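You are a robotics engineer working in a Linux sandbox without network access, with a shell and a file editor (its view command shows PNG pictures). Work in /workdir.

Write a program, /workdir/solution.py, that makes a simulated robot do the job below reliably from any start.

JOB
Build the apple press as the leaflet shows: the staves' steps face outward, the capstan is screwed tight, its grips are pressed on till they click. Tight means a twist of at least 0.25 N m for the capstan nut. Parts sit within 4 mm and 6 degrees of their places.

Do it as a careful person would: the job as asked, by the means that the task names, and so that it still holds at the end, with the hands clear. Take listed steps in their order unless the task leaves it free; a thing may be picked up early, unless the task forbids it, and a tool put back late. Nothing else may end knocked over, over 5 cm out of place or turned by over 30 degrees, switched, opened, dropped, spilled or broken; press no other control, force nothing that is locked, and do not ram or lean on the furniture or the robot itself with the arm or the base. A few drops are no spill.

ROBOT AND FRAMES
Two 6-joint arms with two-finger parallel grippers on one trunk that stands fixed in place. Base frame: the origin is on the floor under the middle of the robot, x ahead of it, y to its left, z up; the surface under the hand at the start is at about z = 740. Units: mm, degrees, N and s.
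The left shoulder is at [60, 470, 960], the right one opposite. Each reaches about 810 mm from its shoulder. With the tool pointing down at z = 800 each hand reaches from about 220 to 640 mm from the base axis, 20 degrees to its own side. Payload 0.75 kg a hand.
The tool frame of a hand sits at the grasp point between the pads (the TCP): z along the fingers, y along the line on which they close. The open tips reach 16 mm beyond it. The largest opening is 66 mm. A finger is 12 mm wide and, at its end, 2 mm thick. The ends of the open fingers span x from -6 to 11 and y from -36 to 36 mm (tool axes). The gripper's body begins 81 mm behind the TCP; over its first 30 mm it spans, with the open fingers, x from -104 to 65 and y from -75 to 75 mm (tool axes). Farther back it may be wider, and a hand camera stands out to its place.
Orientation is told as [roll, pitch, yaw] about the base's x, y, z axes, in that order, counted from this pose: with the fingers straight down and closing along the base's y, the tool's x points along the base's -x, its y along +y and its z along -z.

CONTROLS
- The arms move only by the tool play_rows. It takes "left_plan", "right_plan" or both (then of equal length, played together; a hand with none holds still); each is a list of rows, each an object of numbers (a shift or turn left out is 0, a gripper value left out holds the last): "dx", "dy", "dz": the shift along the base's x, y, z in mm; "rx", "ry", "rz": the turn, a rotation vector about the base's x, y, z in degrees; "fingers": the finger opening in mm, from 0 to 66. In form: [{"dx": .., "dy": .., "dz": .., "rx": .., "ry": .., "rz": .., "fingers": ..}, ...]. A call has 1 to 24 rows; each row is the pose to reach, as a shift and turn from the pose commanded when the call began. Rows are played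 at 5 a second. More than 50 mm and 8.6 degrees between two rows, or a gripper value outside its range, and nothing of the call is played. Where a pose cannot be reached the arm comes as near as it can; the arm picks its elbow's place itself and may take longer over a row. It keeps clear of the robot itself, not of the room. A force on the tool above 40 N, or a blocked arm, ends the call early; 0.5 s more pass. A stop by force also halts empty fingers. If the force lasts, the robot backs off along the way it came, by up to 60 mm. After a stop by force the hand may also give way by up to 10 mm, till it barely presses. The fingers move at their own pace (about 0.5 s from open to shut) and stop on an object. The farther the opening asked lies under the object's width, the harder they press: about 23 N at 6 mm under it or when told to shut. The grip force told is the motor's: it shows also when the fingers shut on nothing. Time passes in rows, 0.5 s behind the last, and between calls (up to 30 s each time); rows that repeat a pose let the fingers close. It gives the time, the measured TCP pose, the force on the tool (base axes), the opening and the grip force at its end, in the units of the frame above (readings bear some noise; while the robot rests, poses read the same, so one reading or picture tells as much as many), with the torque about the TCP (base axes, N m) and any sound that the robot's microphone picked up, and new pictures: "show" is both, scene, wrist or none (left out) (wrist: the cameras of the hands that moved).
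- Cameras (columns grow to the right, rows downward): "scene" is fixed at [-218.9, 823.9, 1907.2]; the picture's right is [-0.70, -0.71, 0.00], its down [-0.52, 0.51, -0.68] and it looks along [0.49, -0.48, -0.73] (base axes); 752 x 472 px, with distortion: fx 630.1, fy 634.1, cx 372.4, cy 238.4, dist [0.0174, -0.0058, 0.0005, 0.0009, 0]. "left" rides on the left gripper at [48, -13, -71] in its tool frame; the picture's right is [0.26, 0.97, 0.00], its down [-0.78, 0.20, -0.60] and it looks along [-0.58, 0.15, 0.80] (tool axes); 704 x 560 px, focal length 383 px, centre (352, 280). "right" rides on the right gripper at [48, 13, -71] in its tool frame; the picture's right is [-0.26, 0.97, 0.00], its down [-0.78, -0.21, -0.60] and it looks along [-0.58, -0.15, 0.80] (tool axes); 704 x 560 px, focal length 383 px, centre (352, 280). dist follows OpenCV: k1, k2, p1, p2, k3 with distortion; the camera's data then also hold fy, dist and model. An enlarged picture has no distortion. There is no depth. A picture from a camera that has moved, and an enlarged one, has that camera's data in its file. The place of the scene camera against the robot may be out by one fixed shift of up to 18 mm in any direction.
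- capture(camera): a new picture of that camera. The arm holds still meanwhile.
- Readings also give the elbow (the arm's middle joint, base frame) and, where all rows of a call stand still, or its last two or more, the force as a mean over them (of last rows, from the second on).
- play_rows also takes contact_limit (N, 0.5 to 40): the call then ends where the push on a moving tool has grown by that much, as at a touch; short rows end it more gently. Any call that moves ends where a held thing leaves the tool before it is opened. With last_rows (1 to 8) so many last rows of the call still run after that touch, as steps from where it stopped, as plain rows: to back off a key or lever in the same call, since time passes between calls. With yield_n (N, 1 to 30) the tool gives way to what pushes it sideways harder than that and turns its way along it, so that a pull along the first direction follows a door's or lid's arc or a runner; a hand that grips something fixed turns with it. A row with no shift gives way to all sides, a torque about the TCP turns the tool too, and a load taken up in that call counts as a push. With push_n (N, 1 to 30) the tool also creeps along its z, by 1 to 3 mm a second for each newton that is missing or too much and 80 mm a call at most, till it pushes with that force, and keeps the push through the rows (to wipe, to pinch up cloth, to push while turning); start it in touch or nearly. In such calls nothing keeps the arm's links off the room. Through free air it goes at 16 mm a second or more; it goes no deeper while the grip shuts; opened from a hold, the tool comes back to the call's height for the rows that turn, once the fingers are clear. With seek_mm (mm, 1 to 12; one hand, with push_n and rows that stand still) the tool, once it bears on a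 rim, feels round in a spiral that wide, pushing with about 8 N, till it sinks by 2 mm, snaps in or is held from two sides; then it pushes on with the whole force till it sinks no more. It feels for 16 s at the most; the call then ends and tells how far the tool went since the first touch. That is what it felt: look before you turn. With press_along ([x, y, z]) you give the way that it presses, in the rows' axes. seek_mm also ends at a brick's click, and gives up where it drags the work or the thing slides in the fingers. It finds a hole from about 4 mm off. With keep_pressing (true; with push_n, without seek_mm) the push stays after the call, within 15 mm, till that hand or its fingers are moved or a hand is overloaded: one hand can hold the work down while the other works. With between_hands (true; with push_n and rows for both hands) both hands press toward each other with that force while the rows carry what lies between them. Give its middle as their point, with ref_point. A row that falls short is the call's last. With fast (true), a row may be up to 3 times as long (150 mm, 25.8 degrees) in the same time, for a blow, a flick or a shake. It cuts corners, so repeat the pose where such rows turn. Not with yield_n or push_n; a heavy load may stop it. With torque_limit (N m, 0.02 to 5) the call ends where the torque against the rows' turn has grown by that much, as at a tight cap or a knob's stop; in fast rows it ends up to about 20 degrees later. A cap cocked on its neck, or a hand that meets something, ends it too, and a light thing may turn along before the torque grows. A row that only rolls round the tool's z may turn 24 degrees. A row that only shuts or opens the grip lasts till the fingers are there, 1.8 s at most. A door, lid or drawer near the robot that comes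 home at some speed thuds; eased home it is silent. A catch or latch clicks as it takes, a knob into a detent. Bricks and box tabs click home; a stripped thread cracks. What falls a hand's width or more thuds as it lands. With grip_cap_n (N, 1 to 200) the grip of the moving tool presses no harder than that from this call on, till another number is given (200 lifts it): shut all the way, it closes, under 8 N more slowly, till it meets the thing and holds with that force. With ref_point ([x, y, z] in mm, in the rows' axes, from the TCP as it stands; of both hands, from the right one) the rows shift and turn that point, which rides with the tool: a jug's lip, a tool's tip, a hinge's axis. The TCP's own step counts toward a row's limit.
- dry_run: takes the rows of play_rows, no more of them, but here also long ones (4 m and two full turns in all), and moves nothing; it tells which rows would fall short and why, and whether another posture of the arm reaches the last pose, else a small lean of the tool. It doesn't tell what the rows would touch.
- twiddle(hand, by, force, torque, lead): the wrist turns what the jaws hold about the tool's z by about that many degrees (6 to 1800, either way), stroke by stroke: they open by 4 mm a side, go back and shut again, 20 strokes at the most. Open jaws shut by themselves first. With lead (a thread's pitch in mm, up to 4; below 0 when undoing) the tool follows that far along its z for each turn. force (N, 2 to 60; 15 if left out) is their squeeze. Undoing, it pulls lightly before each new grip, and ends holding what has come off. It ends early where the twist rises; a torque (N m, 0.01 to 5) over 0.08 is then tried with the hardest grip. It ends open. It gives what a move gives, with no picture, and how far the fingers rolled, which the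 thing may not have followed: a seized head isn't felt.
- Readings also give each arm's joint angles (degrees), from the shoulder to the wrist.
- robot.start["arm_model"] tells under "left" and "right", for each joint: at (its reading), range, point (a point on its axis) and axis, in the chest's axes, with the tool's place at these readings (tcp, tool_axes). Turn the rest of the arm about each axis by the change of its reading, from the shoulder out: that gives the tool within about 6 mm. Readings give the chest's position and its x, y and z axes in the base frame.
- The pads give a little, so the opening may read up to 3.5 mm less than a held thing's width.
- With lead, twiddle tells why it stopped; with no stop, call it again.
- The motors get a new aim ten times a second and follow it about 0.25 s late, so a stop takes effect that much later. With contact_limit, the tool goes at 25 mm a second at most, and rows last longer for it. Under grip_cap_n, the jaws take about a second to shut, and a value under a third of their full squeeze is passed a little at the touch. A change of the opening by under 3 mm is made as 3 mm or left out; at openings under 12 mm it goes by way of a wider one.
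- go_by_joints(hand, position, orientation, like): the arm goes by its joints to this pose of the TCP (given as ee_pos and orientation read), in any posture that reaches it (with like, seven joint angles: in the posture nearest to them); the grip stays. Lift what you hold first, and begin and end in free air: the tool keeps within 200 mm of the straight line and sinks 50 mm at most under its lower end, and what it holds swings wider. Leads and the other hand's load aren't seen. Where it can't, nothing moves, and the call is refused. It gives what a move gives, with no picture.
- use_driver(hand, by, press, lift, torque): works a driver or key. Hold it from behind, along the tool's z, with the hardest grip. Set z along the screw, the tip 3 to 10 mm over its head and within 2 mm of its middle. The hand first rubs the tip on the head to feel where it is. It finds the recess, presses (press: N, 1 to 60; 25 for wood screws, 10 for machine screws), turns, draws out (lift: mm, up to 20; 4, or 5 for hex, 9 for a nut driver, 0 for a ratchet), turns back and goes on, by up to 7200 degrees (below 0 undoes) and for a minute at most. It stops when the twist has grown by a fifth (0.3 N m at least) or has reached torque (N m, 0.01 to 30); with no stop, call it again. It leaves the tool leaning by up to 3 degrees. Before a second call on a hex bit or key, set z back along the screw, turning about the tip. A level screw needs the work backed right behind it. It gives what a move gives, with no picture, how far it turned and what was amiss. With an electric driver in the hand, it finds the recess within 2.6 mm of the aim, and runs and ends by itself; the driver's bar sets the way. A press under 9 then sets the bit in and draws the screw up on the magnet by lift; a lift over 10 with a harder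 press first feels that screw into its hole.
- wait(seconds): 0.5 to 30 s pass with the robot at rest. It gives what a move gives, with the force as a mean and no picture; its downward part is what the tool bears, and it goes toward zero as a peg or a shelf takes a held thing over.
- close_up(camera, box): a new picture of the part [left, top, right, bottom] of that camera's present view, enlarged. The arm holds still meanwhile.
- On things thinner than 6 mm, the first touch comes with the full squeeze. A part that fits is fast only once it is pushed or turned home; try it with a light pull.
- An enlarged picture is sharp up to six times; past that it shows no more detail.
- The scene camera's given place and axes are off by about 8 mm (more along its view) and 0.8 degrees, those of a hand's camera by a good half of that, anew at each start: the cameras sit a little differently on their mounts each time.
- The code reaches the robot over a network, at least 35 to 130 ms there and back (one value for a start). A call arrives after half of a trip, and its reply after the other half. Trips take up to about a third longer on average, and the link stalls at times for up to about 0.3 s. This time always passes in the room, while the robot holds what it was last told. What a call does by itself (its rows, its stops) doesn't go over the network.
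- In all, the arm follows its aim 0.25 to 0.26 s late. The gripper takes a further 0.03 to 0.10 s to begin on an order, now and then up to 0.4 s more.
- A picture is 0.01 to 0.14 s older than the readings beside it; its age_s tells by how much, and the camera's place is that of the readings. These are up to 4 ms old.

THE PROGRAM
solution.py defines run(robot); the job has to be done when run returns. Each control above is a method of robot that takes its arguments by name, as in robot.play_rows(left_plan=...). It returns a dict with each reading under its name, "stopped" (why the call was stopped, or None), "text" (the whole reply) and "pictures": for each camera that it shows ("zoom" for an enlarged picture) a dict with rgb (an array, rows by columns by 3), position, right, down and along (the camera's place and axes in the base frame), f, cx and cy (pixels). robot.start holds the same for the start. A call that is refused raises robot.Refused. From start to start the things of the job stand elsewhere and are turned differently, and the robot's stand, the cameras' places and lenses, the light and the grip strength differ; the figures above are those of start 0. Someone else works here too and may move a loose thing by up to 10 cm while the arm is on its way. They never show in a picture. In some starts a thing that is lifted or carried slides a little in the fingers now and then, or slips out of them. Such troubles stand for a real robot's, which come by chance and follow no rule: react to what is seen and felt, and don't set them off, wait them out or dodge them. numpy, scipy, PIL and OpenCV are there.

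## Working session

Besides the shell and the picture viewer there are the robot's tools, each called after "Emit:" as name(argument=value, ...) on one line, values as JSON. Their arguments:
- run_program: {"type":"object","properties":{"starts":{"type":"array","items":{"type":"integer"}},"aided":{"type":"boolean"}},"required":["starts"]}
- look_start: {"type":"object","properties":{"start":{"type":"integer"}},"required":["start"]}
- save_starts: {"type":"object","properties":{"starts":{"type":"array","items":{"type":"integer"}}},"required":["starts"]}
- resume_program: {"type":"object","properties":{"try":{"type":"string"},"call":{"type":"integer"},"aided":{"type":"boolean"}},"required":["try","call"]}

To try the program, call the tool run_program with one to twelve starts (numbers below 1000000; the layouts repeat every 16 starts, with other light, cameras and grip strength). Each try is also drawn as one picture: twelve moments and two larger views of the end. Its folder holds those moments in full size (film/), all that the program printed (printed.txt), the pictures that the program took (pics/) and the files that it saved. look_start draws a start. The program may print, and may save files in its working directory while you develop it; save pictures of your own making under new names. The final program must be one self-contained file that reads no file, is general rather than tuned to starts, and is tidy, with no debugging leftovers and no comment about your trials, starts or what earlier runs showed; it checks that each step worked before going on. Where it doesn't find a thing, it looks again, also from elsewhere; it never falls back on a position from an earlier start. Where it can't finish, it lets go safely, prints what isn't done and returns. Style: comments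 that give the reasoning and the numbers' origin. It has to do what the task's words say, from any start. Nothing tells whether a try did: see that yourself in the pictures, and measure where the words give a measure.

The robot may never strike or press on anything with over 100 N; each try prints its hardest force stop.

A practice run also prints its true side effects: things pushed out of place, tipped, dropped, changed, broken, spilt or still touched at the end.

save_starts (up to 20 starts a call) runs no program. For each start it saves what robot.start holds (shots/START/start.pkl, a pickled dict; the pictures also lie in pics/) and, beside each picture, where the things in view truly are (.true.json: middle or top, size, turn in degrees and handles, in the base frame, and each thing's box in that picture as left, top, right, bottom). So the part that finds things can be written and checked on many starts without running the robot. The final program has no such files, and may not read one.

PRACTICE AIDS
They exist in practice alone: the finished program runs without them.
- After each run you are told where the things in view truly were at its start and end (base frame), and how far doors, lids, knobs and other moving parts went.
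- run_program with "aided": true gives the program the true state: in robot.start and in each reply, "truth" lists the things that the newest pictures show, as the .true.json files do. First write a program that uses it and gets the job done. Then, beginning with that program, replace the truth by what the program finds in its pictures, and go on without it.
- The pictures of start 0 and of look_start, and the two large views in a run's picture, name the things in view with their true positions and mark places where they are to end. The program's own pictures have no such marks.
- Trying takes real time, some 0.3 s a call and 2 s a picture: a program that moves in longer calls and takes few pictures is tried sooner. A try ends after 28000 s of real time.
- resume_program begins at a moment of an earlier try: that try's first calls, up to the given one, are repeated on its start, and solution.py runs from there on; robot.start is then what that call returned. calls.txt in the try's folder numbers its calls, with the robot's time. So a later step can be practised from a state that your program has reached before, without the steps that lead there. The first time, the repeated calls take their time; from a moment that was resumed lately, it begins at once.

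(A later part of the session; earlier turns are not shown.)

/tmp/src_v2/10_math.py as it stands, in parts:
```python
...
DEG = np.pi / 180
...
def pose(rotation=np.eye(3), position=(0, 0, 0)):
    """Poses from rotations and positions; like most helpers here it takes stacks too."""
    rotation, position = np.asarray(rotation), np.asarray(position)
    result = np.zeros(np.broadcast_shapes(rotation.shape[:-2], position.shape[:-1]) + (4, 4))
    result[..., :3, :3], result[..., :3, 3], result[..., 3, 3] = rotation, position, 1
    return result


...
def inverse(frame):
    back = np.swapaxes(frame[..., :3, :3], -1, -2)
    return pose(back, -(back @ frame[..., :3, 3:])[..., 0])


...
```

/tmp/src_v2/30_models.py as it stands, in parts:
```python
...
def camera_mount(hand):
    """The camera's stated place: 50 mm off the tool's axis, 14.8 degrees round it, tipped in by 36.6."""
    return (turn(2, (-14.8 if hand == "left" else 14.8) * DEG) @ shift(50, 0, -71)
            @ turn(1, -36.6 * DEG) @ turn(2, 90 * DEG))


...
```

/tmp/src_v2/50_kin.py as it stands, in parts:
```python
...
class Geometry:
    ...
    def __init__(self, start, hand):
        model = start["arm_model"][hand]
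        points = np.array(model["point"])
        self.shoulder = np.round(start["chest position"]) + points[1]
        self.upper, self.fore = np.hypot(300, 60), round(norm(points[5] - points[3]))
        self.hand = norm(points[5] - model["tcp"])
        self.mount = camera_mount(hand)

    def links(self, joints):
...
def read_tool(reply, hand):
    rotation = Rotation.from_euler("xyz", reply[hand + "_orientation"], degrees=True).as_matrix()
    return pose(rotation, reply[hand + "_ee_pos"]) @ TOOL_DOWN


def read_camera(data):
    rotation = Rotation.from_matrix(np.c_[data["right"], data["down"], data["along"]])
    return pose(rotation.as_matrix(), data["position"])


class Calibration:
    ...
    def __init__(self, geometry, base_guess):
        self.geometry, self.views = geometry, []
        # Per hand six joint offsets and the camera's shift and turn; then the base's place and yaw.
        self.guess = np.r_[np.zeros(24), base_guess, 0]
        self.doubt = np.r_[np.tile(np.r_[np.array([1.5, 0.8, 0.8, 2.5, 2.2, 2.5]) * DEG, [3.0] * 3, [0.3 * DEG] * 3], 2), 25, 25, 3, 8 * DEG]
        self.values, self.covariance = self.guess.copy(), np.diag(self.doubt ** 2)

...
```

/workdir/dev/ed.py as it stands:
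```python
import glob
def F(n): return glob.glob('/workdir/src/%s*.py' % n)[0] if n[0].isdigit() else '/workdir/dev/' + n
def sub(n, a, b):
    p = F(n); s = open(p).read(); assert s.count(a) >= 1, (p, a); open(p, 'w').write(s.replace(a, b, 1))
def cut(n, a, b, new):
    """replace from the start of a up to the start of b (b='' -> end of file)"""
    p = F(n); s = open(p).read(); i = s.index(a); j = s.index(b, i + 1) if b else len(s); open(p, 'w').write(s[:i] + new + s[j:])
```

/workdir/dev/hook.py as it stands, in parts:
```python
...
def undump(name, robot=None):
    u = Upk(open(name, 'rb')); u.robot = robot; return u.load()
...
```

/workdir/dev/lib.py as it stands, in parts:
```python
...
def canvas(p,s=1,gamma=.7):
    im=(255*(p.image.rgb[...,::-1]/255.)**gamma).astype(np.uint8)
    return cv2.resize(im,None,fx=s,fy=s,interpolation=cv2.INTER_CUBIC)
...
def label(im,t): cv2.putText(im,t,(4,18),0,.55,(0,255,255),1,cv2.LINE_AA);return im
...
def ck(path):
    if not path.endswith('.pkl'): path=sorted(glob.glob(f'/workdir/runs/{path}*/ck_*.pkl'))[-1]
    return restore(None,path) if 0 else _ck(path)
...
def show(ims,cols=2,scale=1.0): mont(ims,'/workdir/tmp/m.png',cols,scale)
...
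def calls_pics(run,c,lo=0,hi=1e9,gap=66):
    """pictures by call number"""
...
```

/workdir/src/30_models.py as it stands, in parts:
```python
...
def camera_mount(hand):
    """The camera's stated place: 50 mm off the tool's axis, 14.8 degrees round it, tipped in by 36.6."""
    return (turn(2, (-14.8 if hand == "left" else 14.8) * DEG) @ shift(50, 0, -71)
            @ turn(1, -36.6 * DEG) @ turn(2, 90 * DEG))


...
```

```bash
cd /workdir; cat > /tmp/e.py <<'E'
from ed import *
sub('50','''        self.mount = camera_mount(hand)
''','''        # The camera's stated place can be some millimetres from its usual one, and a held part would seem shifted by as much.
        stated = inverse(read_tool(start, hand)) @ read_camera(start["pictures"][hand])
        self.mount = pose(camera_mount(hand)[:3, :3], stated[:3, 3])
''')
sub('30','''"""The camera's stated place: 50 mm''','''"""The camera's usual place: 50 mm''')
sub('50','''        # Per hand six joint offsets and the camera's shift and turn; then the base's place and yaw.
''','''        # Per hand six joint offsets and the camera's shift, most along its view, and turn; then the base's place and yaw.
''')
sub('50','[3.0] * 3, [0.3 * DEG] * 3]','3, 3, 6, [0.3 * DEG] * 3]')
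E
dev/x /tmp/e.py; sed -n 10,20p src/50_kin.py; sed -n 66,73p src/50_kin.py; sed -n 140,156p runs/055_start111/printed.txt | cut -c1-220;  sed -n 318,385p runs/055_start111/printed.txt | cut -c1-220
```

```text
    def __init__(self, start, hand):
        model = start["arm_model"][hand]
        points = np.array(model["point"])
        self.shoulder = np.round(start["chest position"]) + points[1]
        self.upper, self.fore = np.hypot(300, 60), round(norm(points[5] - points[3]))
        self.hand = norm(points[5] - model["tcp"])
        # The camera's stated place can be some millimetres from its usual one, and a held part would seem shifted by as much.
        stated = inverse(read_tool(start, hand)) @ read_camera(start["pictures"][hand])
        self.mount = pose(camera_mount(hand)[:3, :3], stated[:3, 3])

    def links(self, joints):
    def __init__(self, geometry, base_guess):
        self.geometry, self.views = geometry, []
        # Per hand six joint offsets and the camera's shift, most along its view, and turn; then the base's place and yaw.
        self.guess = np.r_[np.zeros(24), base_guess, 0]
        self.doubt = np.r_[np.tile(np.r_[np.array([1.5, 0.8, 0.8, 2.5, 2.2, 2.5]) * DEG, 3, 3, 6, [0.3 * DEG] * 3], 2), 25, 25, 3, 8 * DEG]
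        self.values, self.covariance = self.guess.copy(), np.diag(self.doubt ** 2)

    def expect(self, spot):
   #305 left mount [  2.26   0.29 -13.04] base [529.23 105.7  790.94] held [ 9.62  0.55 15.57] middle [532.81 103.95 930.1 ] [('ollar', [536.0, 97.0, 932.0], -157.0, 1)]
    #310 down [ 1.3 -0.3 15.4] gap 35.4
     fit refit thrust collar 0.18/110 [ 3.8 -1.4 12.5] [0.2 0.3 0. ]
     refit False [ 0.  0. 94.] yaw 120.0 [0. 0.]
     fit refit thrust collar 0.32/119 [ 5.  -1.6 12.8] [0.4 0.7 0. ]
     refit False [ 0.  0. 94.] yaw 120.0 [0. 0.]
     fit refit thrust collar 0.19/108 [ 1.4 -1.7  7.9] [0. 0. 0.]
     refit False [ 0.  0. 94.] yaw 120.0 [0. 0.]
Trying to put the thrust collar on the spindle: the thrust collar isn't seen in its place.
checkpoint 317 trouble
== #317 t=795 cpu=57 put the thrust collar on the spindle (17)
  #317 SEARCH thrust collar (110, 220) [529. 106. 885.]
     plaus 0.68  0.65/342 3 [530. 106. 903.] [-0.55  0.    0.84]
     plaus 0.68  0.66/343 3 [530. 106. 903.] [-0.55 -0.    0.84]
     plaus 0.67  0.64/341 3 [530. 106. 904.] [-0.55  0.    0.84]
  #333 SEARCHED True [529.7 106.3 903.4] [-0.55 -0.    0.84] cpu 62
  #333 plan thrust collar left RELAY>[518. 520.] [0. 0. 1.] 35.0 w 38 at [530. 106. 903.] lean 17/50
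     fit refit basket hoop 0.82/228 [-0.2 -1.6 -0.2] [-0.3  0.3  0.1]
     refit True [-0.2 -1.6 88.8] yaw -44.9 [0.3 0.3]
checkpoint 622 
== #622 t=1490 cpu=113 put the capstan nut on the spindle (7)
  #622 plan capstan nut right final 2.9 w 8 at [ 584. -318.  739.] lean 60/60
     fit measure capstan nut 0.82/312 [0.3 0.2 0.5] [ 0.3  0.1 -0.1]
     fit approach capstan nut 0.83/211 [0.5 0.4 0.1] [ 0.1 -0.   0.2]
     fit check_hold capstan nut 0.74/188 [-1.  -1.1 -0.9] [-2.7  2.8  0.4]
    #637 taken gap 7.2
     fit check_hold capstan nut 0.42/185 [0.6 2.8 6.7] [ 4.8 -0.8  0. ]
     fit check_hold capstan nut 0.38/186 [3.6 2.7 7. ] [ 4.8 -5.1  0.1]
     fit check_hold capstan nut 0.39/186 [4.8 2.  7.1] [ 4.1 -7.1 -0.8]
Trying to put the capstan nut on the spindle: the capstan nut can't be made out in the fingers.
checkpoint 643 trouble
     fit check_hold capstan nut 0.43/186 [-1.6  0.1 -3.8] [-0.5  2.8  0. ]
     fit check_hold capstan nut 0.23/134 [-6.8  8.1  5.7] [4.5 4.  0.3]
     fit check_hold capstan nut 0.27/138 [-2.5 -0.2  6.3] [ 0.5  4.6 -0.6]
== #652 t=1574 cpu=117 put the capstan nut on the spindle (7)
  #652 plan capstan nut left final 2.5 w 8 at [437. -99. 739.] lean 40/40
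     fit measure capstan nut 0.16/318 [-1.3 -1.3  0.1] [ 0.  -0.1  0.5]
     fit measure capstan nut 0.17/308 [-0.5 -1.3 -0. ] [ 0.  -0.   0.7]
     fit measure capstan nut 0.77/327 [0.4 0.  1.2] [-0.2 -0.2 -0.1]
     fit measure capstan nut 0.25/219 [ 2.9 -3.8  0.5] [  0.    0.1 -14.7]
     fit measure capstan nut 0.28/269 [9.  6.1 0.5] [ -0.   -0.  -13.8]
     fit measure capstan nut 0.33/217 [-14.8   9.7  -2. ] [-0.1 -0.1 -5. ]
     fit measure capstan nut 0.25/276 [-13.2   0.6  -1.4] [ 0.  -0.1 -2.3]
     fit measure capstan nut 0.15/271 [-0.1  1.9 -0.4] [-0.   0.1 -6. ]
     fit measure capstan nut 0.24/326 [-11.3   7.8  -2.2] [-0.1 -0.1 -2. ]
     fit measure capstan nut 0.30/203 [-10.9  -1.7  -0.6] [0.  0.1 3.6]
     fit measure capstan nut 0.29/205 [-3.2 11.4 -1.3] [ -0.1   0.  -12.4]
    observe changed [('capstan grip', [429.0, -215.0, 750.0]), ('capstan grip', [590.0, -183.0, 751.0]), ('capstan nut', [430.0, -162.0, 741.0])] missing {}
Trying to put the capstan nut on the spindle: things round the capstan nut aren't where they were.
checkpoint 661 trouble
== #661 t=1603 cpu=121 put the capstan nut on the spindle (7)
  #661 plan capstan nut right final 2.7 w 8 at [ 430. -162.  741.] lean 50/50
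     fit measure capstan nut 0.74/342 [ 2.6  2.1 -1.4] [-0.  -0.1  0.6]
     fit approach capstan nut 0.77/257 [-0.   0.1 -0. ] [-0.  0. -0.]
     fit check_hold capstan nut 0.76/251 [ 0.  -0.3 -0.6] [-0.2 -1.2  0.8]
    #674 taken gap 7.0
     fit check_hold capstan nut 0.32/239 [-6.5 -3.5 -1. ] [-0.4 -0.   5.1]
     fit check_hold capstan nut 0.38/257 [-8.5 -5.6 -8.4] [-7.   8.9  1.9]
     fit check_hold capstan nut 0.37/245 [-15.1  -9.2  -1.7] [-15.3  24.    4.6]
Trying to put the capstan nut on the spindle: the capstan nut can't be made out in the fingers.
checkpoint 679 trouble
     fit check_hold capstan nut 0.12/256 [-0.1  0.2  0.2] [ 0.3 -0.2  0.1]
     fit check_hold capstan nut 0.13/256 [-0.1  0.3 -0.4] [ 1.  -0.2 -0.1]
     fit check_hold capstan nut 0.13/256 [-0.1  0.6 -0.7] [ 1.5 -0.2 -0. ]
     settle [ 1.5 -0.1  2.7]
== #688 t=1679 cpu=124 put the capstan nut on the spindle (7)
  #688 plan capstan nut right final 2.3 w 8 at [ 541. -446.  739.] lean 50/50
     fit measure capstan nut 0.16/316 [ 1.7 -1.3 -1.1] [-0.  -0.   0.5]
     fit measure capstan nut 0.16/325 [ 0.9 -1.4 -0.3] [-0.   0.   0.8]
Trying to put the capstan nut on the spindle: things round the capstan nut aren't where they were.
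checkpoint 693 trouble
== #693 t=1695 cpu=126 put the capstan nut on the spindle (7)
  #693 SEARCH capstan nut (110, 220) [ 541. -446.  739.]
     plaus 0.72  0.66/1014 3 [ 440. -473.  739.] [0. 0. 1.]
  #709 SEARCHED True [ 439.8 -472.9  739.1] [0. 0. 1.] cpu 130
  #709 plan capstan nut right final 2.5 w 8 at [ 440. -473.  739.] lean 50/50
     fit measure capstan nut 0.67/324 [-0.9  0.5 -1.3] [-0.   0.1  0.1]
     fit approach capstan nut 0.71/148 [ 0.  -0.4  0.7] [ 0.   0.  -0.3]
     fit check_hold capstan nut 0.72/174 [ 0.2 -0.2  1.2] [ 0.3 -1.  -0.3]
    #720 taken gap 7.0
     fit check_hold capstan nut 0.78/196 [ 1.5  7.4 -1.4] [ 3.4 -0.8  4.9]
     fit sight_base base 0.34/35 [-0.1  0.1 -0. ] [-0. -0. -0.]
   #724 right mount [-4.53 -0.73 -5.89] base [528.61 106.13 791.47] held [-19.04  59.75  36.24] middle [531.19 112.52 942.65] [('n nut', [538.0, 106.0, 944.0], -10.0, 5)]
     fit check_hold capstan nut 0.78/195 [ 0.1  0.  -0. ] [-0.2 -0.1  0.2]
     fit sight_base base 0.39/33 [-0.2 -0.1 -0.1] [ 0.  0. -0.]
```

```bash
cd /workdir; sed -n 86,104p runs/055_start118/printed.txt | cut -c1-220; echo ...; sed -n 188,222p runs/055_start118/printed.txt | cut -c1-220; sed -n 60,179p src/60_space.py
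```

```text
     fit refit thrust collar 0.84/100 [ 0.4  0.5 -0.4] [-0.2  0.  -0. ]
     refit True [ 0.4  0.5 93.6] yaw 45.0 [0.  0.2]
checkpoint 184 
== #184 t=475 cpu=44 stand a stave in a slot (16)
  #184 plan stave left final 4.2 w 7 at [293. 240. 747.] lean 60/60
     fit measure stave 0.72/189 [ 0.2  0.1 -0.4] [-0.2 -0.2 -0. ]
     fit measure stave 0.46/191 [-0.6 -1.6 -0.5] [ 0.1  0.3 -0.5]
     fit approach stave 0.79/148 [ 0.9 -0.1  0.1] [-0.  -0.4 -0.3]
     fit check_hold stave 0.81/77 [1.3 1.  0.7] [ 0.9 -0.9  0.5]
    #196 taken gap 5.9
Trying to stand a stave in a slot: the left arm finds no free way.
checkpoint 196 trouble
     fit check_hold stave 0.82/77 [ 0.3 -0.1  0.4] [ 0.1 -0.2  0.1]
     settle [ 1.  -1.2 -0.7]
== #205 t=551 cpu=68 stand a stave in a slot (16)
  #205 plan stave left final 2.3 w 7 at [390. 460. 740.] lean 70/70
     fit measure stave 0.83/74 [-1.7 -0.9 -0.4] [ 0.  -0.  -0.6]
     fit measure stave 0.54/88 [-1.6 -1.6 -0. ] [ 0.   0.  -0.4]
     fit approach stave 0.99/53 [-0.1  0.   0.5] [ 0.   0.  -0.1]
...
checkpoint 371 
== #371 t=980 cpu=106 stand a stave in a slot (11)
  #371 plan stave left final 1.4 w 11 at [430. 159. 745.] lean 40/40
     fit measure stave 0.80/161 [0.4 0.6 0.4] [-0.  -0.1 -0.1]
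     fit measure stave 0.46/163 [-0.2  1.  -0.2] [-0.1  0.5  0.1]
    observe changed [('basket hoop', [540.0, 309.0, 739.0]), ('capstan nut', [595.0, -170.0, 739.0]), ('capstan grip', [699.0, -245.0, 751.0])] missing {'capstan grip': 1}
Trying to stand a stave in a slot: things round the stave aren't where they were.
checkpoint 375 trouble
== #376 t=996 cpu=108 stand a stave in a slot (11)
  #376 SEARCH capstan grip (110, 220) [ 380. -337.  753.]
     plaus 0.80  0.76/484 3 [ 377. -336.  751.] [-1.   -0.    0.03]
     plaus 0.81  0.77/482 3 [ 377. -336.  751.] [-1.   -0.    0.03]
     plaus 0.80  0.76/482 3 [ 378. -336.  751.] [-1.    0.    0.03]
  #390 SEARCHED True [ 377.4 -335.5  751. ] [-1.   -0.    0.03] cpu 113
  #390 plan stave left final 1.3 w 7 at [431. 160. 746.] lean 40/40
     fit measure stave 0.81/144 [-0.1 -0.1  0.5] [ 0.  -0.1 -0. ]
     fit measure stave 0.43/143 [-0.4 -0.7  0.3] [-0.1  0.4 -0.3]
    observe changed [('basket hoop', [540.0, 309.0, 739.0]), ('capstan nut', [595.0, -170.0, 739.0]), ('capstan grip', [699.0, -245.0, 751.0])] missing {'capstan grip': 1}
Trying to stand a stave in a slot: things round the stave aren't where they were.
checkpoint 395 trouble
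== #395 t=1058 cpu=115 stand a stave in a slot (11)
  #395 SEARCH capstan grip (110, 220) [ 377. -336.  751.]
     plaus 0.73  0.67/572 3 [ 378. -336.  751.] [-1.    0.    0.03]
     plaus 0.74  0.68/573 3 [ 378. -336.  751.] [-1.    0.    0.03]
     plaus 0.52  0.46/403 3 [ 353. -359.  748.] [-0.84 -0.    0.55]
  #406 SEARCHED True [ 377.6 -335.5  751.2] [-1.    0.    0.03] cpu 120
  #406 plan stave left final 1.0 w 7 at [430. 160. 746.] lean 40/40
     fit measure stave 0.83/153 [ 0.1  0.4 -0.1] [0.  0.  0.1]
     fit measure stave 0.51/152 [ 0.5 -3.1  2.2] [-0.   0.4 -0.8]
     fit approach stave 0.79/135 [-0.1  0.1  0.4] [-0.   0.  -0.1]
     fit check_hold stave 0.74/124 [ 0.1  0.2 -0.5] [-0.3 -0.1 -0.3]
    #418 taken gap 5.9
     fit check_hold stave 0.84/122 [-2.4  1.2  0.3] [0.1 0.7 0.5]
     fit sight_base base 0.70/62 [-0.1  0.2 -0.4] [-0. -0.  0.]
   #422 left mount [  3.5   -2.07 -14.1 ] base [480.15 -51.06 791.78] held [58.71 -2.74 92.46] middle [433.18 -97.75 880.06] []

    def __init__(self, relief, part):
        self.relief, self.part = relief, part

    def clearance(self, points):
        local, shape = place(inverse(self.part.frame), points), self.part.kind.shape
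        near, result = norm(local - shape.middle) < shape.radius + 8, self.relief.clearance(points)
        result[near] = np.minimum(result[near], self.part.kind.skin.query(local[near], distance_upper_bound=8)[0] - 2)
        return result


class Body:
    """Points on an arm and what it carries, to try against a relief."""

    def __init__(self, arm):
        self.arm = arm
        self.fingers = np.concatenate([finger.surface(5.0)[0] + [0, side * 1e-3, 0] for finger, side in zip(FINGERS, (1, -1))])
        self.palm = palm_shape(arm.hand).surface(11.0)[0]
        self.forearm = box(-28, 28, -32, 32, -200, 25).surface(22.0)[0]

    def room(self, relief, joints, gap):
        """At each posture, the fingers' clearance and that of the rest. The farther from the fingertips, the more room is kept."""
        gap = np.broadcast_to(gap, len(joints))
        if len(joints) > 300:  # in portions, to spare memory
            return np.hstack([self.room(relief, joints[k:k + 300], gap[k:k + 300]) for k in range(0, len(joints), 300)])
        _, _, wrist, _, tool = self.arm.geometry.links(joints)
        fingers = self.fingers + np.sign(self.fingers[:, 1:2]) * [0, 0.5, 0] * gap[:, None, None]
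        near, far = ((relief.clearance(place(tool, points)) - 0.03 * np.maximum(-points[..., 2], 0)).min(-1)
                     for points in (fingers, self.palm))
        return near, np.minimum(far, relief.clearance(place(wrist, self.forearm)).min(-1) - 8)

    def clearance(self, relief, joints, gap, cargo=np.zeros((0, 3))):
        """The least clearance at each posture, with points that the hand carries; these have to stay over the table.

        The lowest 30 mm over the table count as taken, since a part may have been moved there unseen.
        """
        points = place(self.arm.geometry.tool(joints), np.r_[cargo, [TIP]])
        inside = points[..., 0].mean(-1) - relief.edge + (0 if len(cargo) else np.inf)
        return np.min([*self.room(relief, joints, gap), relief.clearance(points).min(-1),
                       points[..., 2].min(-1) - relief.table - 30, inside], 0)

    def route(self, relief, goal, gap, cargo):
        """Corners of a free way in joint space. While none is found, the search gets finer and then the margin smaller."""
        for margin, count in ((16, 150 if len(cargo) else 60), (16, 250), (11, 250), (8, 250), (8, 250)):
            if corners := self.road(relief, np.array([self.arm.joints, goal]), gap, cargo, margin, count):
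                return corners
        raise Trouble(f"the {self.arm.hand} arm finds no free way")

    def road(self, relief, ends, gap, cargo, margin, count):
        """The shortest way between two postures on a random road map, whose legs are tried only when used."""
        arm = self.arm
        stems = arm.geometry.joints(shift(z=np.arange(0, 221, 20))[:, None] @ arm.geometry.tool(ends))
        stems = np.where(arm.allows(stems)[..., None], stems, ends)
        tight = np.maximum.accumulate(self.clearance(relief, stems.reshape(-1, 6), gap, cargo).reshape(-1, 2)).ravel() - 1.5

        def free(first, second, margin=margin):
            path = first + (second - first) * np.linspace(0, 1, int(arm.distance(first, second) / 12) + 3)[:, None]
            # Near an end that is itself in a tight place, and straight above it, the margin starts from what there is.
            needed = tight + 0.2 * np.maximum(arm.distance(path[:, None], stems.reshape(-1, 6)) - 10, 0)
            return (self.clearance(relief, path, gap, cargo) >= np.minimum(needed.min(1), margin)).all()

        if free(*ends):
            return [ends[1]]
        nodes = ends[0] + (ends[1] - ends[0]) * RANDOM.uniform(-0.1, 1.1, (count, 1)).clip(0, 1)
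        # Most of the detours lift the hand and draw it in.
        nodes += RANDOM.normal([0, -12, 3, 0, -4, 0], [6, 9, 12, 9, 12, 9], (count, 6)) * RANDOM.uniform(0.3, 3.5, (count, 1)) * DEG
        nodes = np.r_[stems[1::2].reshape(-1, 6), nodes[self.clearance(relief, nodes, gap, cargo) > margin]]
        nodes = np.r_[ends, nodes[arm.allows(nodes)]]
        cost, tried = arm.distance(nodes[:, None], nodes) + 60, set()
        if len(cargo):  # a part is carried low, so that it can't fall far
            cost += 4 * np.maximum(place(arm.geometry.tool(nodes), cargo)[..., 2].min(1) - relief.table - 170, 0)
        cost[0, 1] = np.inf
        for _ in range(400):
            before = dijkstra(cost, indices=0, return_predecessors=True)[1]
            chain = [1]
            while chain[0] > 0:
                chain.insert(0, before[chain[0]])
            if chain[0] < 0:
                break
            for leg in zip(chain, chain[1:]):
                if leg not in tried and not free(*nodes[list(leg)]):
                    cost[leg] = np.inf
                    break
                tried.add(leg)
            else:
                return list(nodes[chain[1:]])
        return None


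def finger_occluders(tool, gap):
    """The fingers, a little nearer to the camera and to each other than they are, so that their edges are hidden too."""
    return [(finger, tool @ shift(0.6, side * (gap / 2 - 0.7), 0.7)) for finger, side in zip(FINGERS, (1, -1))] + [
        (finger, tool @ shift(0.6, side * (gap / 2 + 0.7), 0.7)) for finger, side in zip(FINGERS, (1, -1))]


def vantage_points(arm, targets, distances, elevations, count=4000):
    """Random reachable postures whose camera has one of the targets in the part of its picture above the fingers."""
    targets = np.atleast_2d(targets)
    targets = targets[RANDOM.integers(len(targets), size=count)]
    bearing, roll = RANDOM.uniform(-np.pi, np.pi, (2, count))
    looking = (pose(position=targets) @ turn(2, bearing) @ turn(1, (90 + RANDOM.uniform(*elevations, count)) * DEG)
               @ turn(2, roll) @ shift(z=-RANDOM.uniform(*distances, count)))
    cameras = looking @ turn(1, RANDOM.normal(0, 4, count) * DEG) @ turn(0, -RANDOM.uniform(12, 22, count) * DEG)
    joints = arm.geometry.joints(cameras @ inverse(arm.calibration.mount(arm.hand)))
    return joints[arm.allows(joints)]


def in_view(arm, joints, points, relief=None):
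    """Per posture and point, whether the camera would show it past the open fingers."""
    mount, tools = arm.calibration.mount(arm.hand), arm.geometry.tool(joints)
    in_tool = place(inverse(tools), points)
    local = place(inverse(mount), in_tool)
    # The picture spans 0.92 and 0.73 of the distance to either side; a margin is left for the arm's errors.
    seen = (abs(local[..., 0]) < 0.85 * local[..., 2]) & (abs(local[..., 1]) < 0.67 * local[..., 2])
    for finger, frame in finger_occluders(np.eye(4), OPEN - 6)[:2]:
        seen[seen] = ~finger.hides(mount[:3, 3] - frame[:3, 3], in_tool[seen] - frame[:3, 3])
    if relief:
        posture, point = np.nonzero(seen)
        seen[seen] = relief.shows((tools @ mount)[posture, :3, 3], points[point])
    return seen
```

```bash
cd /workdir; cat src/45_search.py | sed -n 1,79p; cat > /tmp/e.py <<'E'
from lib import *
c=ck('/workdir/runs/055_start111/ck_0643.pkl')
P=calls_pics('055_start111',c,630,690,7)
L=undump('/workdir/runs/055_start111/log.pkl')
for e in L:
    if 630<=e['n']<=690 and e['name']=='capture': print(e['n'],[(t['centre'],t['yaw'],t.get('tilt')) for t in e['r']['truth'] if 'nut' in t['name']])
show([label(canvas(p,.68),str(n)) for n,p in P if n in (637,643,646,647,648,674,679,682,683,684) or 640<n<650 or 676<n<686][:8],4)
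E
dev/x /tmp/e.py
```

```text
# ---------------------------------------------------------------- finding things by their paint

CLEAR_LEAD = 10.0  # in edge samples: a wrong flip of a stave leads by 3 at most in a picture, the right one by about 18


def level_grid(low, high, height, step=MAP_STEP):
    x, y = np.meshgrid(np.arange(low[0], high[0], step), np.arange(low[1], high[1], step), indexing="ij")
    return np.stack([x, y, np.full(x.shape, height)], -1)


def paint_map(pictures, paint, grid):
    """Per picture and point of a grid, whether it has the paint there, and how good its view is."""
    painted, view = np.zeros((2, len(pictures)) + grid.shape[:2], np.float32)
    for k, picture in enumerate(pictures):
        pixels, rays = picture.project(grid), picture.eye - grid
        view[k] = sample(picture.clear, pixels) * unit(rays)[..., 2] ** 2 * (400 / norm(rays)) ** 2
        painted[k] = picture.image.painted(paint, pixels)
    return painted, view


def paint_share(kind, picture, frame, paint=None):
    """The share of a part's visible surface that has a paint, or its own, and the share of its near side that is visible."""
    points = place(frame, kind.points)
    eye = picture.eye
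    facing = dot(kind.normals @ frame[:3, :3].T, unit(eye - points))
    points, facing = points[facing > 0.2], facing[facing > 0.2]
    seen = picture.sees(points)
    if not seen.any():
        return 0.0, 0.0
    painted = picture.image.painted(paint or kind.paint, picture.project(points[seen])[None])[0]
    return np.average(painted, weights=facing[seen]), facing[seen].sum() / facing.sum()


def candidates(kind, pictures, low, high, relief, count):
    """The poses on the table, likeliest first, at which the pictures show a patch of a kind's paint and outline."""
    found, table = [], relief.table
    for level, patterns in kind.footprints:
        grid = level_grid(low, high, table + level)
        painted, view = paint_map(pictures, kind.paint, grid)
        evidence = (((2 * painted - 1) * view).sum(0) - 0.02) / (view.sum(0) + 0.05)  # what no picture shows counts against
        scores = np.array([cv2.filter2D(evidence, -1, pattern, borderType=cv2.BORDER_CONSTANT) for _, pattern in patterns])
        best = scores.max(0) * ~relief.tall(grid)  # the leaflet has pictures of the parts
        for _ in range(count):
            cell = np.unravel_index(best.argmax(), best.shape)
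            found.append((best[cell], shift(*grid[cell][:2], table) @ patterns[scores[:, cell[0], cell[1]].argmax()][0]))
            best[norm(grid - grid[cell]) < max(0.5 * kind.shape.radius, 20)] = 0
    return [frame for score, frame in sorted(found, key=lambda item: -item[0]) if score > 0.4]


def resting_doubt(kind, frame, sideways, yaw):
    """The doubt of a part at rest; an upright round one has no yaw to find."""
    spins, tilt = kind.sides == ROUND and abs(frame[2, 2]) > 0.9, 0.4 if kind.is_level(frame) else 2.0
    return respread(spread(sideways, sideways, 1.5, tilt, tilt, 0.1 if spins else yaw), frame)


def reversed_pose(kind, frame):
    """The same place with the part turned end for end about the vertical."""
    middle = place(frame, kind.shape.middle[None])[0]
    return shift(*middle) @ turn(2, np.pi) @ shift(*-middle) @ frame


def measure(kind, pictures, frame, sideways, yaw, visible=0.4):
    """A resting part's fit in the picture that shows it best, or None if it isn't there.

    It is tried both ways round where that matters. True parts find over half of their
    edges, chance matches about a third.
    """
    middle = place(frame, kind.shape.middle[None])[0]
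    views = [(paint_share(kind, picture, frame)[1], picture) for picture in pictures]
    views = sorted((view for view in views if view[0] > visible), key=lambda view: norm(view[1].eye - middle) / view[0] ** 2)
    guesses = [frame] if kind.sides > 1 and abs(frame[2, 2]) > 0.9 else [frame, reversed_pose(kind, frame)]
    for _, picture in views[:3]:
        fits = [fit_shape(kind.shape, [picture], guess, resting_doubt(kind, guess, sideways, yaw)) for guess in guesses]
        fit = fits[-1] if fits[-1].surplus > fits[0].surplus + CLEAR_LEAD else fits[0]
        if fit.share > 0.47 and paint_share(kind, picture, fit.frame)[0] > 0.45:
            return fit
    return None
637 [([582.0, -324.0, 788.0], 118.0, 1)]
643 [([582.0, 77.0, 930.0], 37.0, 13)]
648 [([433.0, -162.0, 768.0], -35.0, 16)]
659 [([435.0, -165.0, 757.0], -37.0, 0)]
661 [([435.0, -165.0, 757.0], -37.0, 0)]
666 [([435.0, -165.0, 757.0], -37.0, 0)]
668 [([435.0, -165.0, 757.0], -37.0, 0)]
674 [([434.0, -165.0, 789.0], -35.0, 2)]
679 [([606.0, 31.0, 929.0], 167.0, 18)]
684 [([441.0, -476.0, 767.0], 46.0, 18)]
```

View /workdir/tmp/m.png

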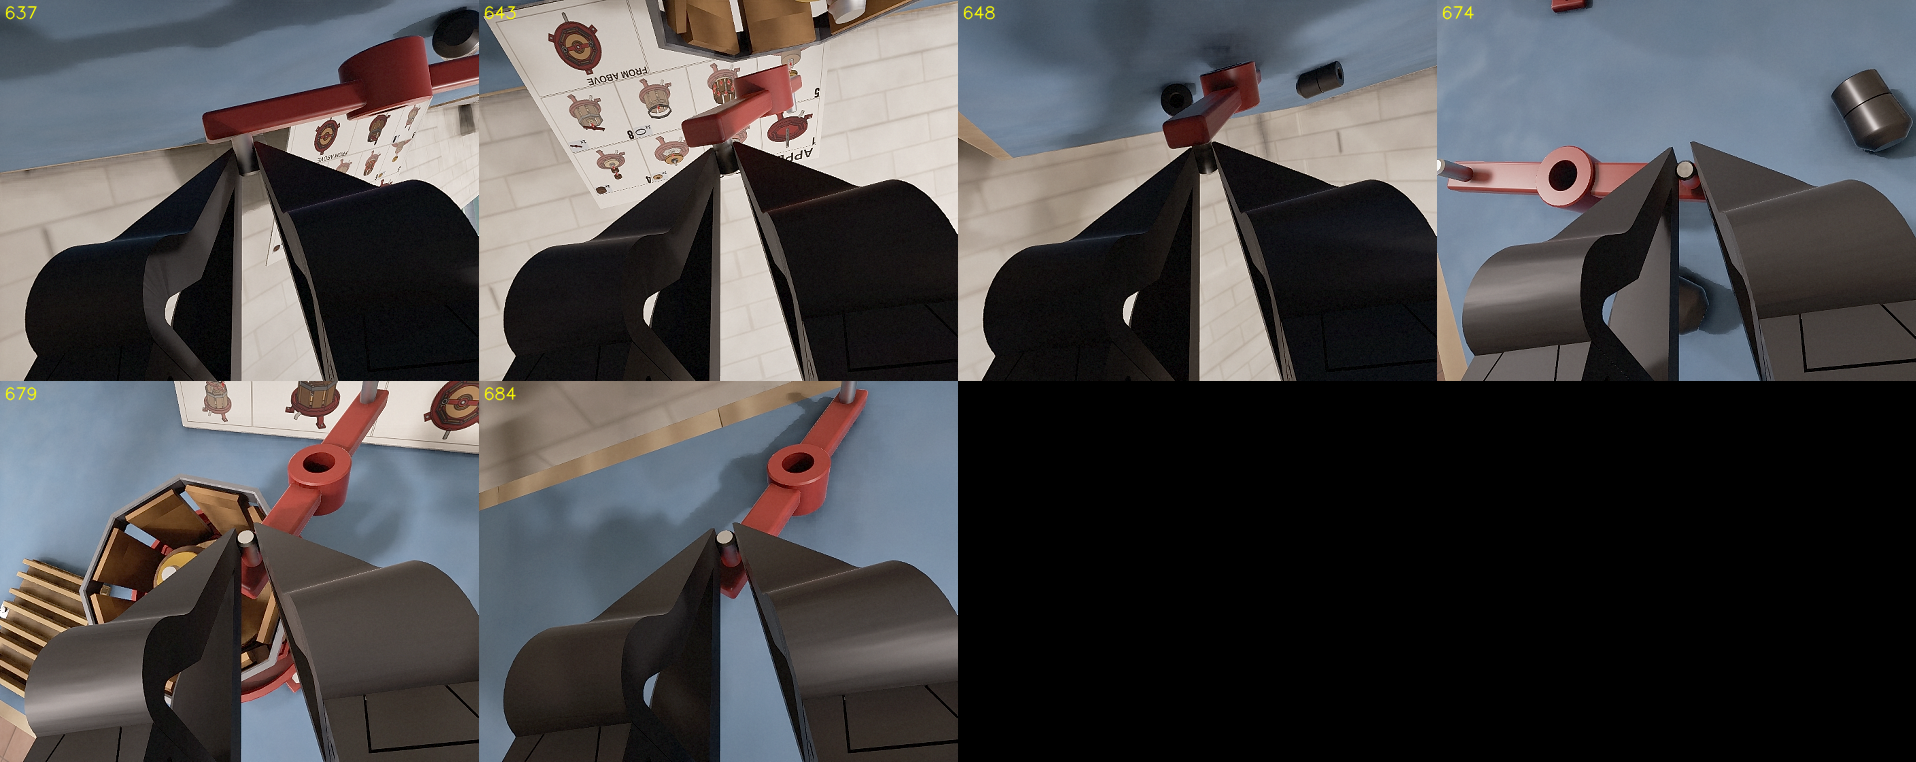

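```bash
cd /workdir; sed -n 96,122p src/35_kinds.py; cat src/75_planning.py; grep -h "plan capstan nut" runs/04[0245]_*/printed.txt runs/055_*/printed.txt | awk '{print $5,$6,$7,$8,$9,$10,$11,$12,$13,$14}' | grep -c .; grep -H "plan capstan nut.* w 8 " runs/04[0245]_*/printed.txt runs/055_*/printed.txt | cut -c6-130
```

```text
    """A part tipped over about y, with a point of its axis at a height above the origin."""
    return shift(z=height) @ turn(1, tip * DEG) @ shift(z=-middle)


STRAINER = Kind("strainer plate", lathe([(7.6, 0), (53, 0), (53, 2), (14.2, 2)] + disc(14.2, 14, 0.4)[3:]),
                "steel", ROUND, 0.05, (UPRIGHT, [(0, 0, 9.5, 0, 28.4)]))
BOARD = Kind("pressing board", lathe(disc(53, 16)[:5] + [(20, 16)] + disc(20, 28)[3:]),
             "pale wood", ROUND, 0.1, (UPRIGHT, [(0, 0, 23.5, 0, 40)]))
SPACER = Kind("spacer block", lathe(disc(26, 26)), "dark wood", ROUND, 0.04,
              (UPRIGHT, [(0, 0, 14, 0, 52)]), (lying(26, 13), [(0, 0, 24, 0, 52)]))
COLLAR = Kind("thrust collar", lathe(disc(19, 9)), "brass", ROUND, 0.04, (UPRIGHT, [(0, 0, 7.3, 0, 38)]))
STAVE = Kind("stave", stave_shape(), "dark wood", 1, 0.03,
             (UPRIGHT, [(x, y, z, bearing, width) for x, z, width in ((-2, 96.5, 7), (0, 80, 11))
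                        for y in (-11, 0, 11) for bearing in (90, 270)]
              + [(x, 0, z, bearing, 40) for x, z in ((-2, 96), (0, 80)) for bearing in (0, 180)]),
             *[(lying(height, 52) @ turn(2, roll * DEG), [(x, 0, z, bearing, width) for x in along for bearing in (0, 180)])
               for height, along, z, width, rolls in ((5.5, (-34, 0, 24, 40), 7.3, 40, (0, 180)), (20, (-34, 0, 26), 30, 11, (90, 270)))
               for roll in rolls])
HOOP = Kind("basket hoop", lathe([(69.3, 0), (72.5, 0), (72.5, 16), (69.3, 16), (68.3, 15), (68.3, 1), (69.3, 0)], 8),
            "iron", 8, 0.08, (UPRIGHT, [(70.4, y, 12, bearing, 4.2) for y in (-14, 0, 14) for bearing in (90, 270)]))
NUT = Kind("capstan nut", nut_shape(), "red", 2, 0.08,
           (UPRIGHT, [(0, 0, 14, bearing, 29.6) for bearing in (-25, -12, 0, 12, 25)]
            + [(x, 0, 12, 0, 16.2) for x in (26, 40)]
            + [(PIN_RADIUS, 0, 27.5, side * bearing, 8) for bearing in range(60, 121, 15) for side in (1, -1)]),
           (lying(14.8, 11) @ turn(2, 90 * DEG), [(16, y, 14.8, 0, 8) for y in (-PIN_RADIUS, PIN_RADIUS)]
            + [(x, y, z, bearing, width) for x, y, z, width in ((0, 0, 23, 22), (3, -35, 16, 8.1), (3, 35, 16, 8.1))
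               for bearing in (90, 270)]))


# ---------------------------------------------------------------- choosing grasps

HOPELESS = 14.0  # the cost of a push after which there still is no grasp; an easy grasp costs 1, an awkward one 5


class Grasp:
    """A plan to move a part: who takes it, how, and to which pose it is brought."""

    def __init__(self, cost, arm, part, in_hand, width, goal):
        self.cost, self.arm, self.part, self.in_hand, self.width, self.goal = cost, arm, part, in_hand, width, goal
        self.final = True  # else the goal is a spot on the table, for a fresh grasp

    @property
    def tool(self):
        return self.part.frame @ inverse(self.in_hand)


class Shove:
    """A plan to push a part: who does it, from which pose of the tool, and by which shift; with a grasp, that pose is the held thing's."""

    def __init__(self, cost, arm, part, start, travel, grasp=None):
        self.cost, self.arm, self.part, self.start, self.travel, self.grasp = cost, arm, part, start, travel, grasp


def taking_gap(width):
    return np.minimum(width + 12, OPEN)


def leaving_gap(width):
    return np.minimum(width + 8, OPEN)


def raised(tools, height):
    """Tool poses moved up as steeply as they can be without a finger sweeping through what lies between the two."""
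    line = tools[..., :3, 1]
    return pose(position=height * unit(UP - line * line[..., 2:])) @ tools


def shut_hands():
    """Tool poses that have the fingers' ends at the origin, at every bearing and lean."""
    return (turn(2, np.arange(ROUND) * 2 * np.pi / ROUND)[:, None] @ TOOL_DOWN @ turn(1, LEANS)).reshape(-1, 4, 4) @ shift(*-TIP)


class Planner(Cell):
    """Last approaches are vertical wherever they can be, so that the height map need only be asked at their lowest pose."""

    setbacks = 0

    def pose_costs(self, arm, tools, gaps, rise, space, slants=(0, 0.2), heights=(0,)):
        """How awkward it is to come down on each tool pose from a height; infinite if it can't be done.

        Slants bound how far the fingers' closing line may be off level, as sines; room is checked at the given heights.
        """
        costs = np.full(tools.shape[:-2], np.inf)
        slant = abs(tools[..., 2, 1])
        index = np.flatnonzero((slant >= slants[0]) & (slant < slants[1]) & (tools[..., 2, 2] < 0.3))
        tools = tools.reshape(-1, 4, 4)[index]
        low, high = arm.geometry.joints(tools), arm.geometry.joints(raised(tools, rise))
        total = np.where(arm.allows(low) & arm.allows(high) & (arm.distance(low, high) < 150 + 3 * rise),
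                         np.maximum(arm.strain(low), arm.strain(high)) + 0.5 * (1 + tools[:, 2, 2]), np.inf)
        fingers, rest = np.full((2, len(index)), Relief.FAR)
        for height, gap in product(heights, gaps):
            left = (total < np.inf) & (fingers > 0.5) & (rest > 2)
            if left.any():
                room = self.bodies[arm.hand].room(space, arm.geometry.joints(raised(tools[left], height)),
                                                  np.broadcast_to(gap, costs.shape).ravel()[index[left]])
                fingers[left], rest[left] = np.minimum([fingers[left], rest[left]], room)
        costs.flat[index] = np.where((fingers > 0.5) & (rest > 2), total + 3 * np.exp(-fingers / 2.5) + 4 * np.exp(-rest / 5), np.inf)
        return costs

    def sunk(self, part):
        """How far a part seems sunk into the table. It was measured low, then, and the table round it would be too."""
        return max(self.table - place(part.frame, part.kind.points)[:, 2].min(), 0)

    def on_press(self, part):
        return norm((part.middle - self.base[:3, 3])[:2]) < 100 and part.middle[2] > self.base[2, 3] - 10

    def take_costs(self, arm, part, relief, slanted=False):
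        """Per like pose of the part and per grasp."""
        grasps, widths, extra = part.kind.grasps
        tools, gaps = shift(z=self.sunk(part)) @ part.frame @ part.kind.likes[:, None] @ grasps, [taking_gap(widths)]
        costs = self.pose_costs(arm, tools, gaps, 50, relief)
        if slanted:
            around = Around(self.relief_of(self.things([part])), part)
            costs = np.minimum(costs, 0.5 + 2 * abs(tools[..., 2, 1])
                               + self.pose_costs(arm, tools, gaps, 50, around, (0.05, 0.8), (0, 12, 25, 40)))
        return costs + extra

    def leave_costs(self, arm, kind, goals, rise, relief):
        """Per goal and per grasp."""
        grasps, widths, _ = kind.grasps
        return self.pose_costs(arm, goals[:, None] @ grasps, [leaving_gap(widths), widths], rise, relief)

    def best_grasp(self, arm, part, take, goals, leave):
        """After setbacks chance has a say, so that a failed grasp isn't tried over and over."""
        total = take.min(0) + leave.min(0) + RANDOM.uniform(-0.3, 0.3, take.shape[1]) * self.setbacks
        grasp, kind = total.argmin(), part.kind
        like = kind.likes[take[:, grasp].argmin()]
        return Grasp(total[grasp], arm, part, inverse(like @ kind.grasps[0][grasp]), kind.grasps[1][grasp],
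                     goals[leave[:, grasp].argmin()] @ inverse(like))

    def plan(self, parts, goals, rise):
        """The best way to bring one of these parts to one of the goals, or else to a spot from which it gets there, or else a push.

        A part that has tumbled, or fallen on the press, goes first: it may be in the way of the others, or they may shut it in.
        """
        kind, arms = parts[0].kind, list(self.arms.values())
        leaves = {arm: self.leave_costs(arm, kind, goals, rise, self.relief) for arm in arms}
        urgent = [[part] for part in parts if self.on_press(part) or angle_between(part.frame[2, :3], kind.rests[0, 2, :3]) > 3 * DEG]
        for choice in urgent + [parts]:
            takes = {(arm, part): self.take_costs(arm, part, self.relief, not kind.is_level(part.frame)) for arm in arms for part in choice}
            plan = cheapest(self.best_grasp(arm, part, take, goals, leaves[arm]) for (arm, part), take in takes.items())
            if plan is None or plan.cost > 4.5:
                plan = cheapest([plan, self.plan_relay(takes, leaves)])
            if plan:
                return plan
            if (plan := cheapest(map(self.plan_shove, choice))) and (choice is parts or plan.cost < HOPELESS):
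                return plan
        raise Trouble(f"no hand can get at the {kind.name}")

    def plan_relay(self, takes, leaves):
        """A move to a spot on the table, chosen for the cheapest chain of further grasps that ends at the goal."""
        if min(take.min() for take in takes.values()) == np.inf:
            takes = {key: self.take_costs(*key, self.relief, True) for key in takes}
        first, part = min(takes, key=lambda key: takes[key].min())
        kind, arms = part.kind, list(leaves)
        spots = self.free_spots(kind, first, min(arms, key=lambda arm: leaves[arm].min()))
        if not len(spots) or takes[first, part].min() == np.inf:
            return None
        goals = (spots[:, None] @ kind.likes).reshape(-1, 4, 4)
        there = {arm: self.leave_costs(arm, kind, goals, 50, self.relief) for arm in arms}
        per_spot = np.hstack([there[arm].reshape(len(spots), kind.sides, -1).min(1) for arm in arms])
        # Each further grasp is a further risk, the more so near the table's edge. A move that leads nowhere is still better than none.
        risk = 2 + 2 * np.exp((self.area[0][0] - spots[:, 0, 3]) / 50)
        onward = np.minimum((per_spot + np.hstack([leaves[arm].min(0) for arm in arms])).min(1), 30) + risk
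        hops = np.array([(per_spot + costs).min(1) for costs in per_spot]) + risk[:, None]
        for _ in range(2):
            onward = np.minimum(onward, (hops + onward).min(1))
        plan = cheapest(self.best_grasp(arm, part, takes[arm, part], goals, there[arm] + onward.repeat(kind.sides)[:, None])
                        for arm in arms)
        if plan:
            plan.final = False
        return plan

    def free_spots(self, kind, *arms):
        """Poses in easy reach of these arms in which a part can be laid down, in each of its ways and at a few yaws."""
        low, high = self.area
        radius = norm(place(kind.rests, kind.points)[..., :2]).max()
        spots = level_grid(low + radius + 15, high, self.table, 15).reshape(-1, 3)
        if kind is HOOP:  # too wide for the table between the press and the rack, but the emptied rack bears it
            spots = np.r_[spots, place(self.rack, level_grid([-20, -20], [21, 21], RACK_TOP, 20).reshape(-1, 3))]
        ring = np.linspace(0, radius + 5, 5)[:, None, None] * turn(2, np.arange(16) * np.pi / 8)[:, :3, 0]
        spots = spots[(self.relief.height(spots[:, None] + ring.reshape(-1, 3), 9) <= spots[:, 2:] + 0.5).all(1)]
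        reach = np.max([abs(norm((spots - arm.geometry.shoulder)[:, :2]) - 420) for arm in arms], 0)
        rests = [rest for rest in kind.rests for _ in range(1 if kind.sides == ROUND and rest[2, 2] > 0.9 else 3)]
        return np.array([shift(*spot) @ turn(2, RANDOM.uniform(0, 2 * np.pi)) @ rest
                         for spot in distinct(spots[np.argsort(reach)], 50, 6 if kind is STAVE else 12) for rest in rests]).reshape(-1, 4, 4)

    def easiest(self, arm, goals, rise):
        """Of several goals, the one best reached with the part as it now sits in the fingers; None if none is in reach."""
        tools = shift(z=3) @ goals @ inverse(arm.held.frame)
        costs = (self.pose_costs(arm, tools, [arm.gap, leaving_gap(arm.gap)], rise, self.relief)
                 + arm.distance(arm.geometry.joints(tools), arm.joints) / 300)
        return goals[costs.argmin()] if costs.min(initial=np.inf) < np.inf else None

    def pushes(self, part, others):
        """Straight pushes along which a part is free to slide among the others, the best first.

        Each is its cost, a frame at the part's back with x along the push, and its length. A push that ends
        out of any grasp's reach is worth the more, the nearer it comes to the shoulder on its side of the press,
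        and isn't made if it leads away from there and out of easy reach.
        """
        points, (low, high), result = place(shift(z=self.sunk(part)) @ part.frame, part.kind.points), self.area, []
        shoulder = self.arms["left" if part.middle[1] > self.base[1, 3] else "right"].geometry.shoulder
        low, high = np.minimum(low + 25, points.min(0)[:2]), np.maximum(high, points.max(0)[:2])
        for bearing, length in product(np.arange(16) * np.pi / 8, (35, 70, 110)):
            frame = shift(*part.middle[:2], points[:, 2].min()) @ turn(2, bearing)
            swept = points + np.linspace(0, length, 12)[1:, None, None] * frame[:3, 0]
            # What lies under the bowl's rim already may slide on under it.
            free = swept[..., 2] + 2 > np.where(points[:, 2] + 2 > others.height(points, 3), others.height(swept, 3), 0)
            if free.all() and (swept[..., :2] > low).all() and (swept[..., :2] < high).all():
                moved, local = Part(part.kind, shift(*length * frame[:3, 0]) @ part.frame), place(inverse(frame), points)
                before, after = norm(part.middle - shoulder), norm(moved.middle - shoulder)
                cost = min(*(self.take_costs(arm, moved, others).min() for arm in self.arms.values()),
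                           HOPELESS + (after - before) / 25 if after < max(before, 620) else np.inf)
                # The farther behind its middle a part is pushed, the sooner it turns aside; a round one rolls across its axis.
                back = local[abs(local[:, 1]) < 22, 0].min()
                cost += length / 70 - back / 20 + 12 * (part.kind.sides == ROUND) * (frame[:3, 0] @ part.frame[:3, 2]) ** 2
                result.append((cost + RANDOM.uniform(0, 0.5), frame @ shift(back), length))
        return sorted(result, key=lambda push: push[0])

    def plan_shove(self, part):
        """The best push for a part that no grasp can get at; None if there is none.

        It is made with a shut hand or better with a stave, which is wider, reaches farther and keeps the hand high.
        """
        others, best = self.relief_of(self.things([part])), None
        staves = [other for other in self.loose if other.kind is STAVE and other is not part and other.frame[2, 2] > 0.99]
        takes = {(arm, stave): self.take_costs(arm, stave, self.relief) for arm in self.arms.values() for stave in staves}
        for (cost, frame, length), arm, back in product(self.pushes(part, others), self.arms.values(), (14, 26)):
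            if best and best.cost < cost + 3:
                break
            # The pusher comes down behind the part, farther if it has to lean over it, and runs a little over the table.
            start, travel = frame @ shift(-back, 0, 4), shift(*(length + back - 6) * frame[:3, 0])
            tools = start @ shift(z=3) @ shut_hands()
            costs = self.pose_costs(arm, tools, [0], 40, self.relief) + self.pose_costs(arm, travel @ tools, [0], 40, others)
            best = cheapest([best, Shove(cost + back / 20 + costs.min() + 4, arm, part, tools[costs.argmin()], travel)])
            goals = (start @ shift(y=np.array([-12, 0, 12]))[:, None] @ turn(2, np.array([0, np.pi]))).reshape(-1, 4, 4)
            goals = goals[np.minimum(self.relief.clearance(place(goals, STAVE.points)),
                                     others.clearance(place(travel @ goals, STAVE.points))).min(1) > 2]
            if staves and len(goals):
                leave = self.leave_costs(arm, STAVE, goals, 50, self.relief) + self.leave_costs(arm, STAVE, travel @ goals, 50, others)
                for stave in staves:
                    grasp = self.best_grasp(arm, stave, takes[arm, stave], goals, leave)
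                    best = cheapest([best, Shove(cost + back / 20 + grasp.cost, arm, part, grasp.goal, travel, grasp)])
        return best


def cheapest(plans):
    return min((plan for plan in plans if plan and plan.cost < np.inf), key=lambda plan: plan.cost, default=None)
40
040_start48/printed.txt:  #425 plan capstan nut right final 3.3 w 8 at [586.  16. 738.] lean 60/60
040_start51/printed.txt:  #389 plan capstan nut right final 3.3 w 8 at [ 348. -254.  741.] lean 50/50
042_start52/printed.txt:  #614 plan capstan nut right final 2.4 w 8 at [594. -85. 741.] lean 60/60
042_start55/printed.txt:  #560 plan capstan nut right final 4.1 w 8 at [575.  21. 739.] lean 60/60
042_start62/printed.txt:  #812 plan capstan nut right final 3.2 w 8 at [653. -83. 738.] lean 60/60
044_start64/printed.txt:  #606 plan capstan nut right final 3.6 w 8 at [586.  17. 738.] lean 60/60
044_start64/printed.txt:  #614 plan capstan nut right final 3.2 w 8 at [581. -73. 737.] lean 60/60
044_start67/printed.txt:  #552 plan capstan nut right final 3.4 w 8 at [ 349. -255.  741.] lean 50/50
044_start79/printed.txt:  #577 plan capstan nut right final 2.9 w 8 at [ 584. -318.  738.] lean 60/60
044_start79/printed.txt:  #934 plan capstan nut left final 1.9 w 8 at [528. 105. 893.] lean 20/20
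044_start79/printed.txt:  #976 plan capstan nut left final 1.7 w 8 at [528. 106. 895.] lean 40/40
045_start89/printed.txt:  #577 plan capstan nut right RELAY>[385.   5.] [0. 0. 1.] 6.3 w 8 at [612.  24. 739.] lean 50/50
045_start90/printed.txt:  #449 plan capstan nut right final 2.9 w 8 at [ 565. -103.  739.] lean 60/60
055_start111/printed.txt:  #622 plan capstan nut right final 2.9 w 8 at [ 584. -318.  739.] lean 60/60
055_start111/printed.txt:  #652 plan capstan nut left final 2.5 w 8 at [437. -99. 739.] lean 40/40
055_start111/printed.txt:  #661 plan capstan nut right final 2.7 w 8 at [ 430. -162.  741.] lean 50/50
055_start111/printed.txt:  #688 plan capstan nut right final 2.3 w 8 at [ 541. -446.  739.] lean 50/50
055_start111/printed.txt:  #709 plan capstan nut right final 2.5 w 8 at [ 440. -473.  739.] lean 50/50
055_start112/printed.txt:  #507 plan capstan nut right final 3.5 w 8 at [586.  18. 738.] lean 60/60
```

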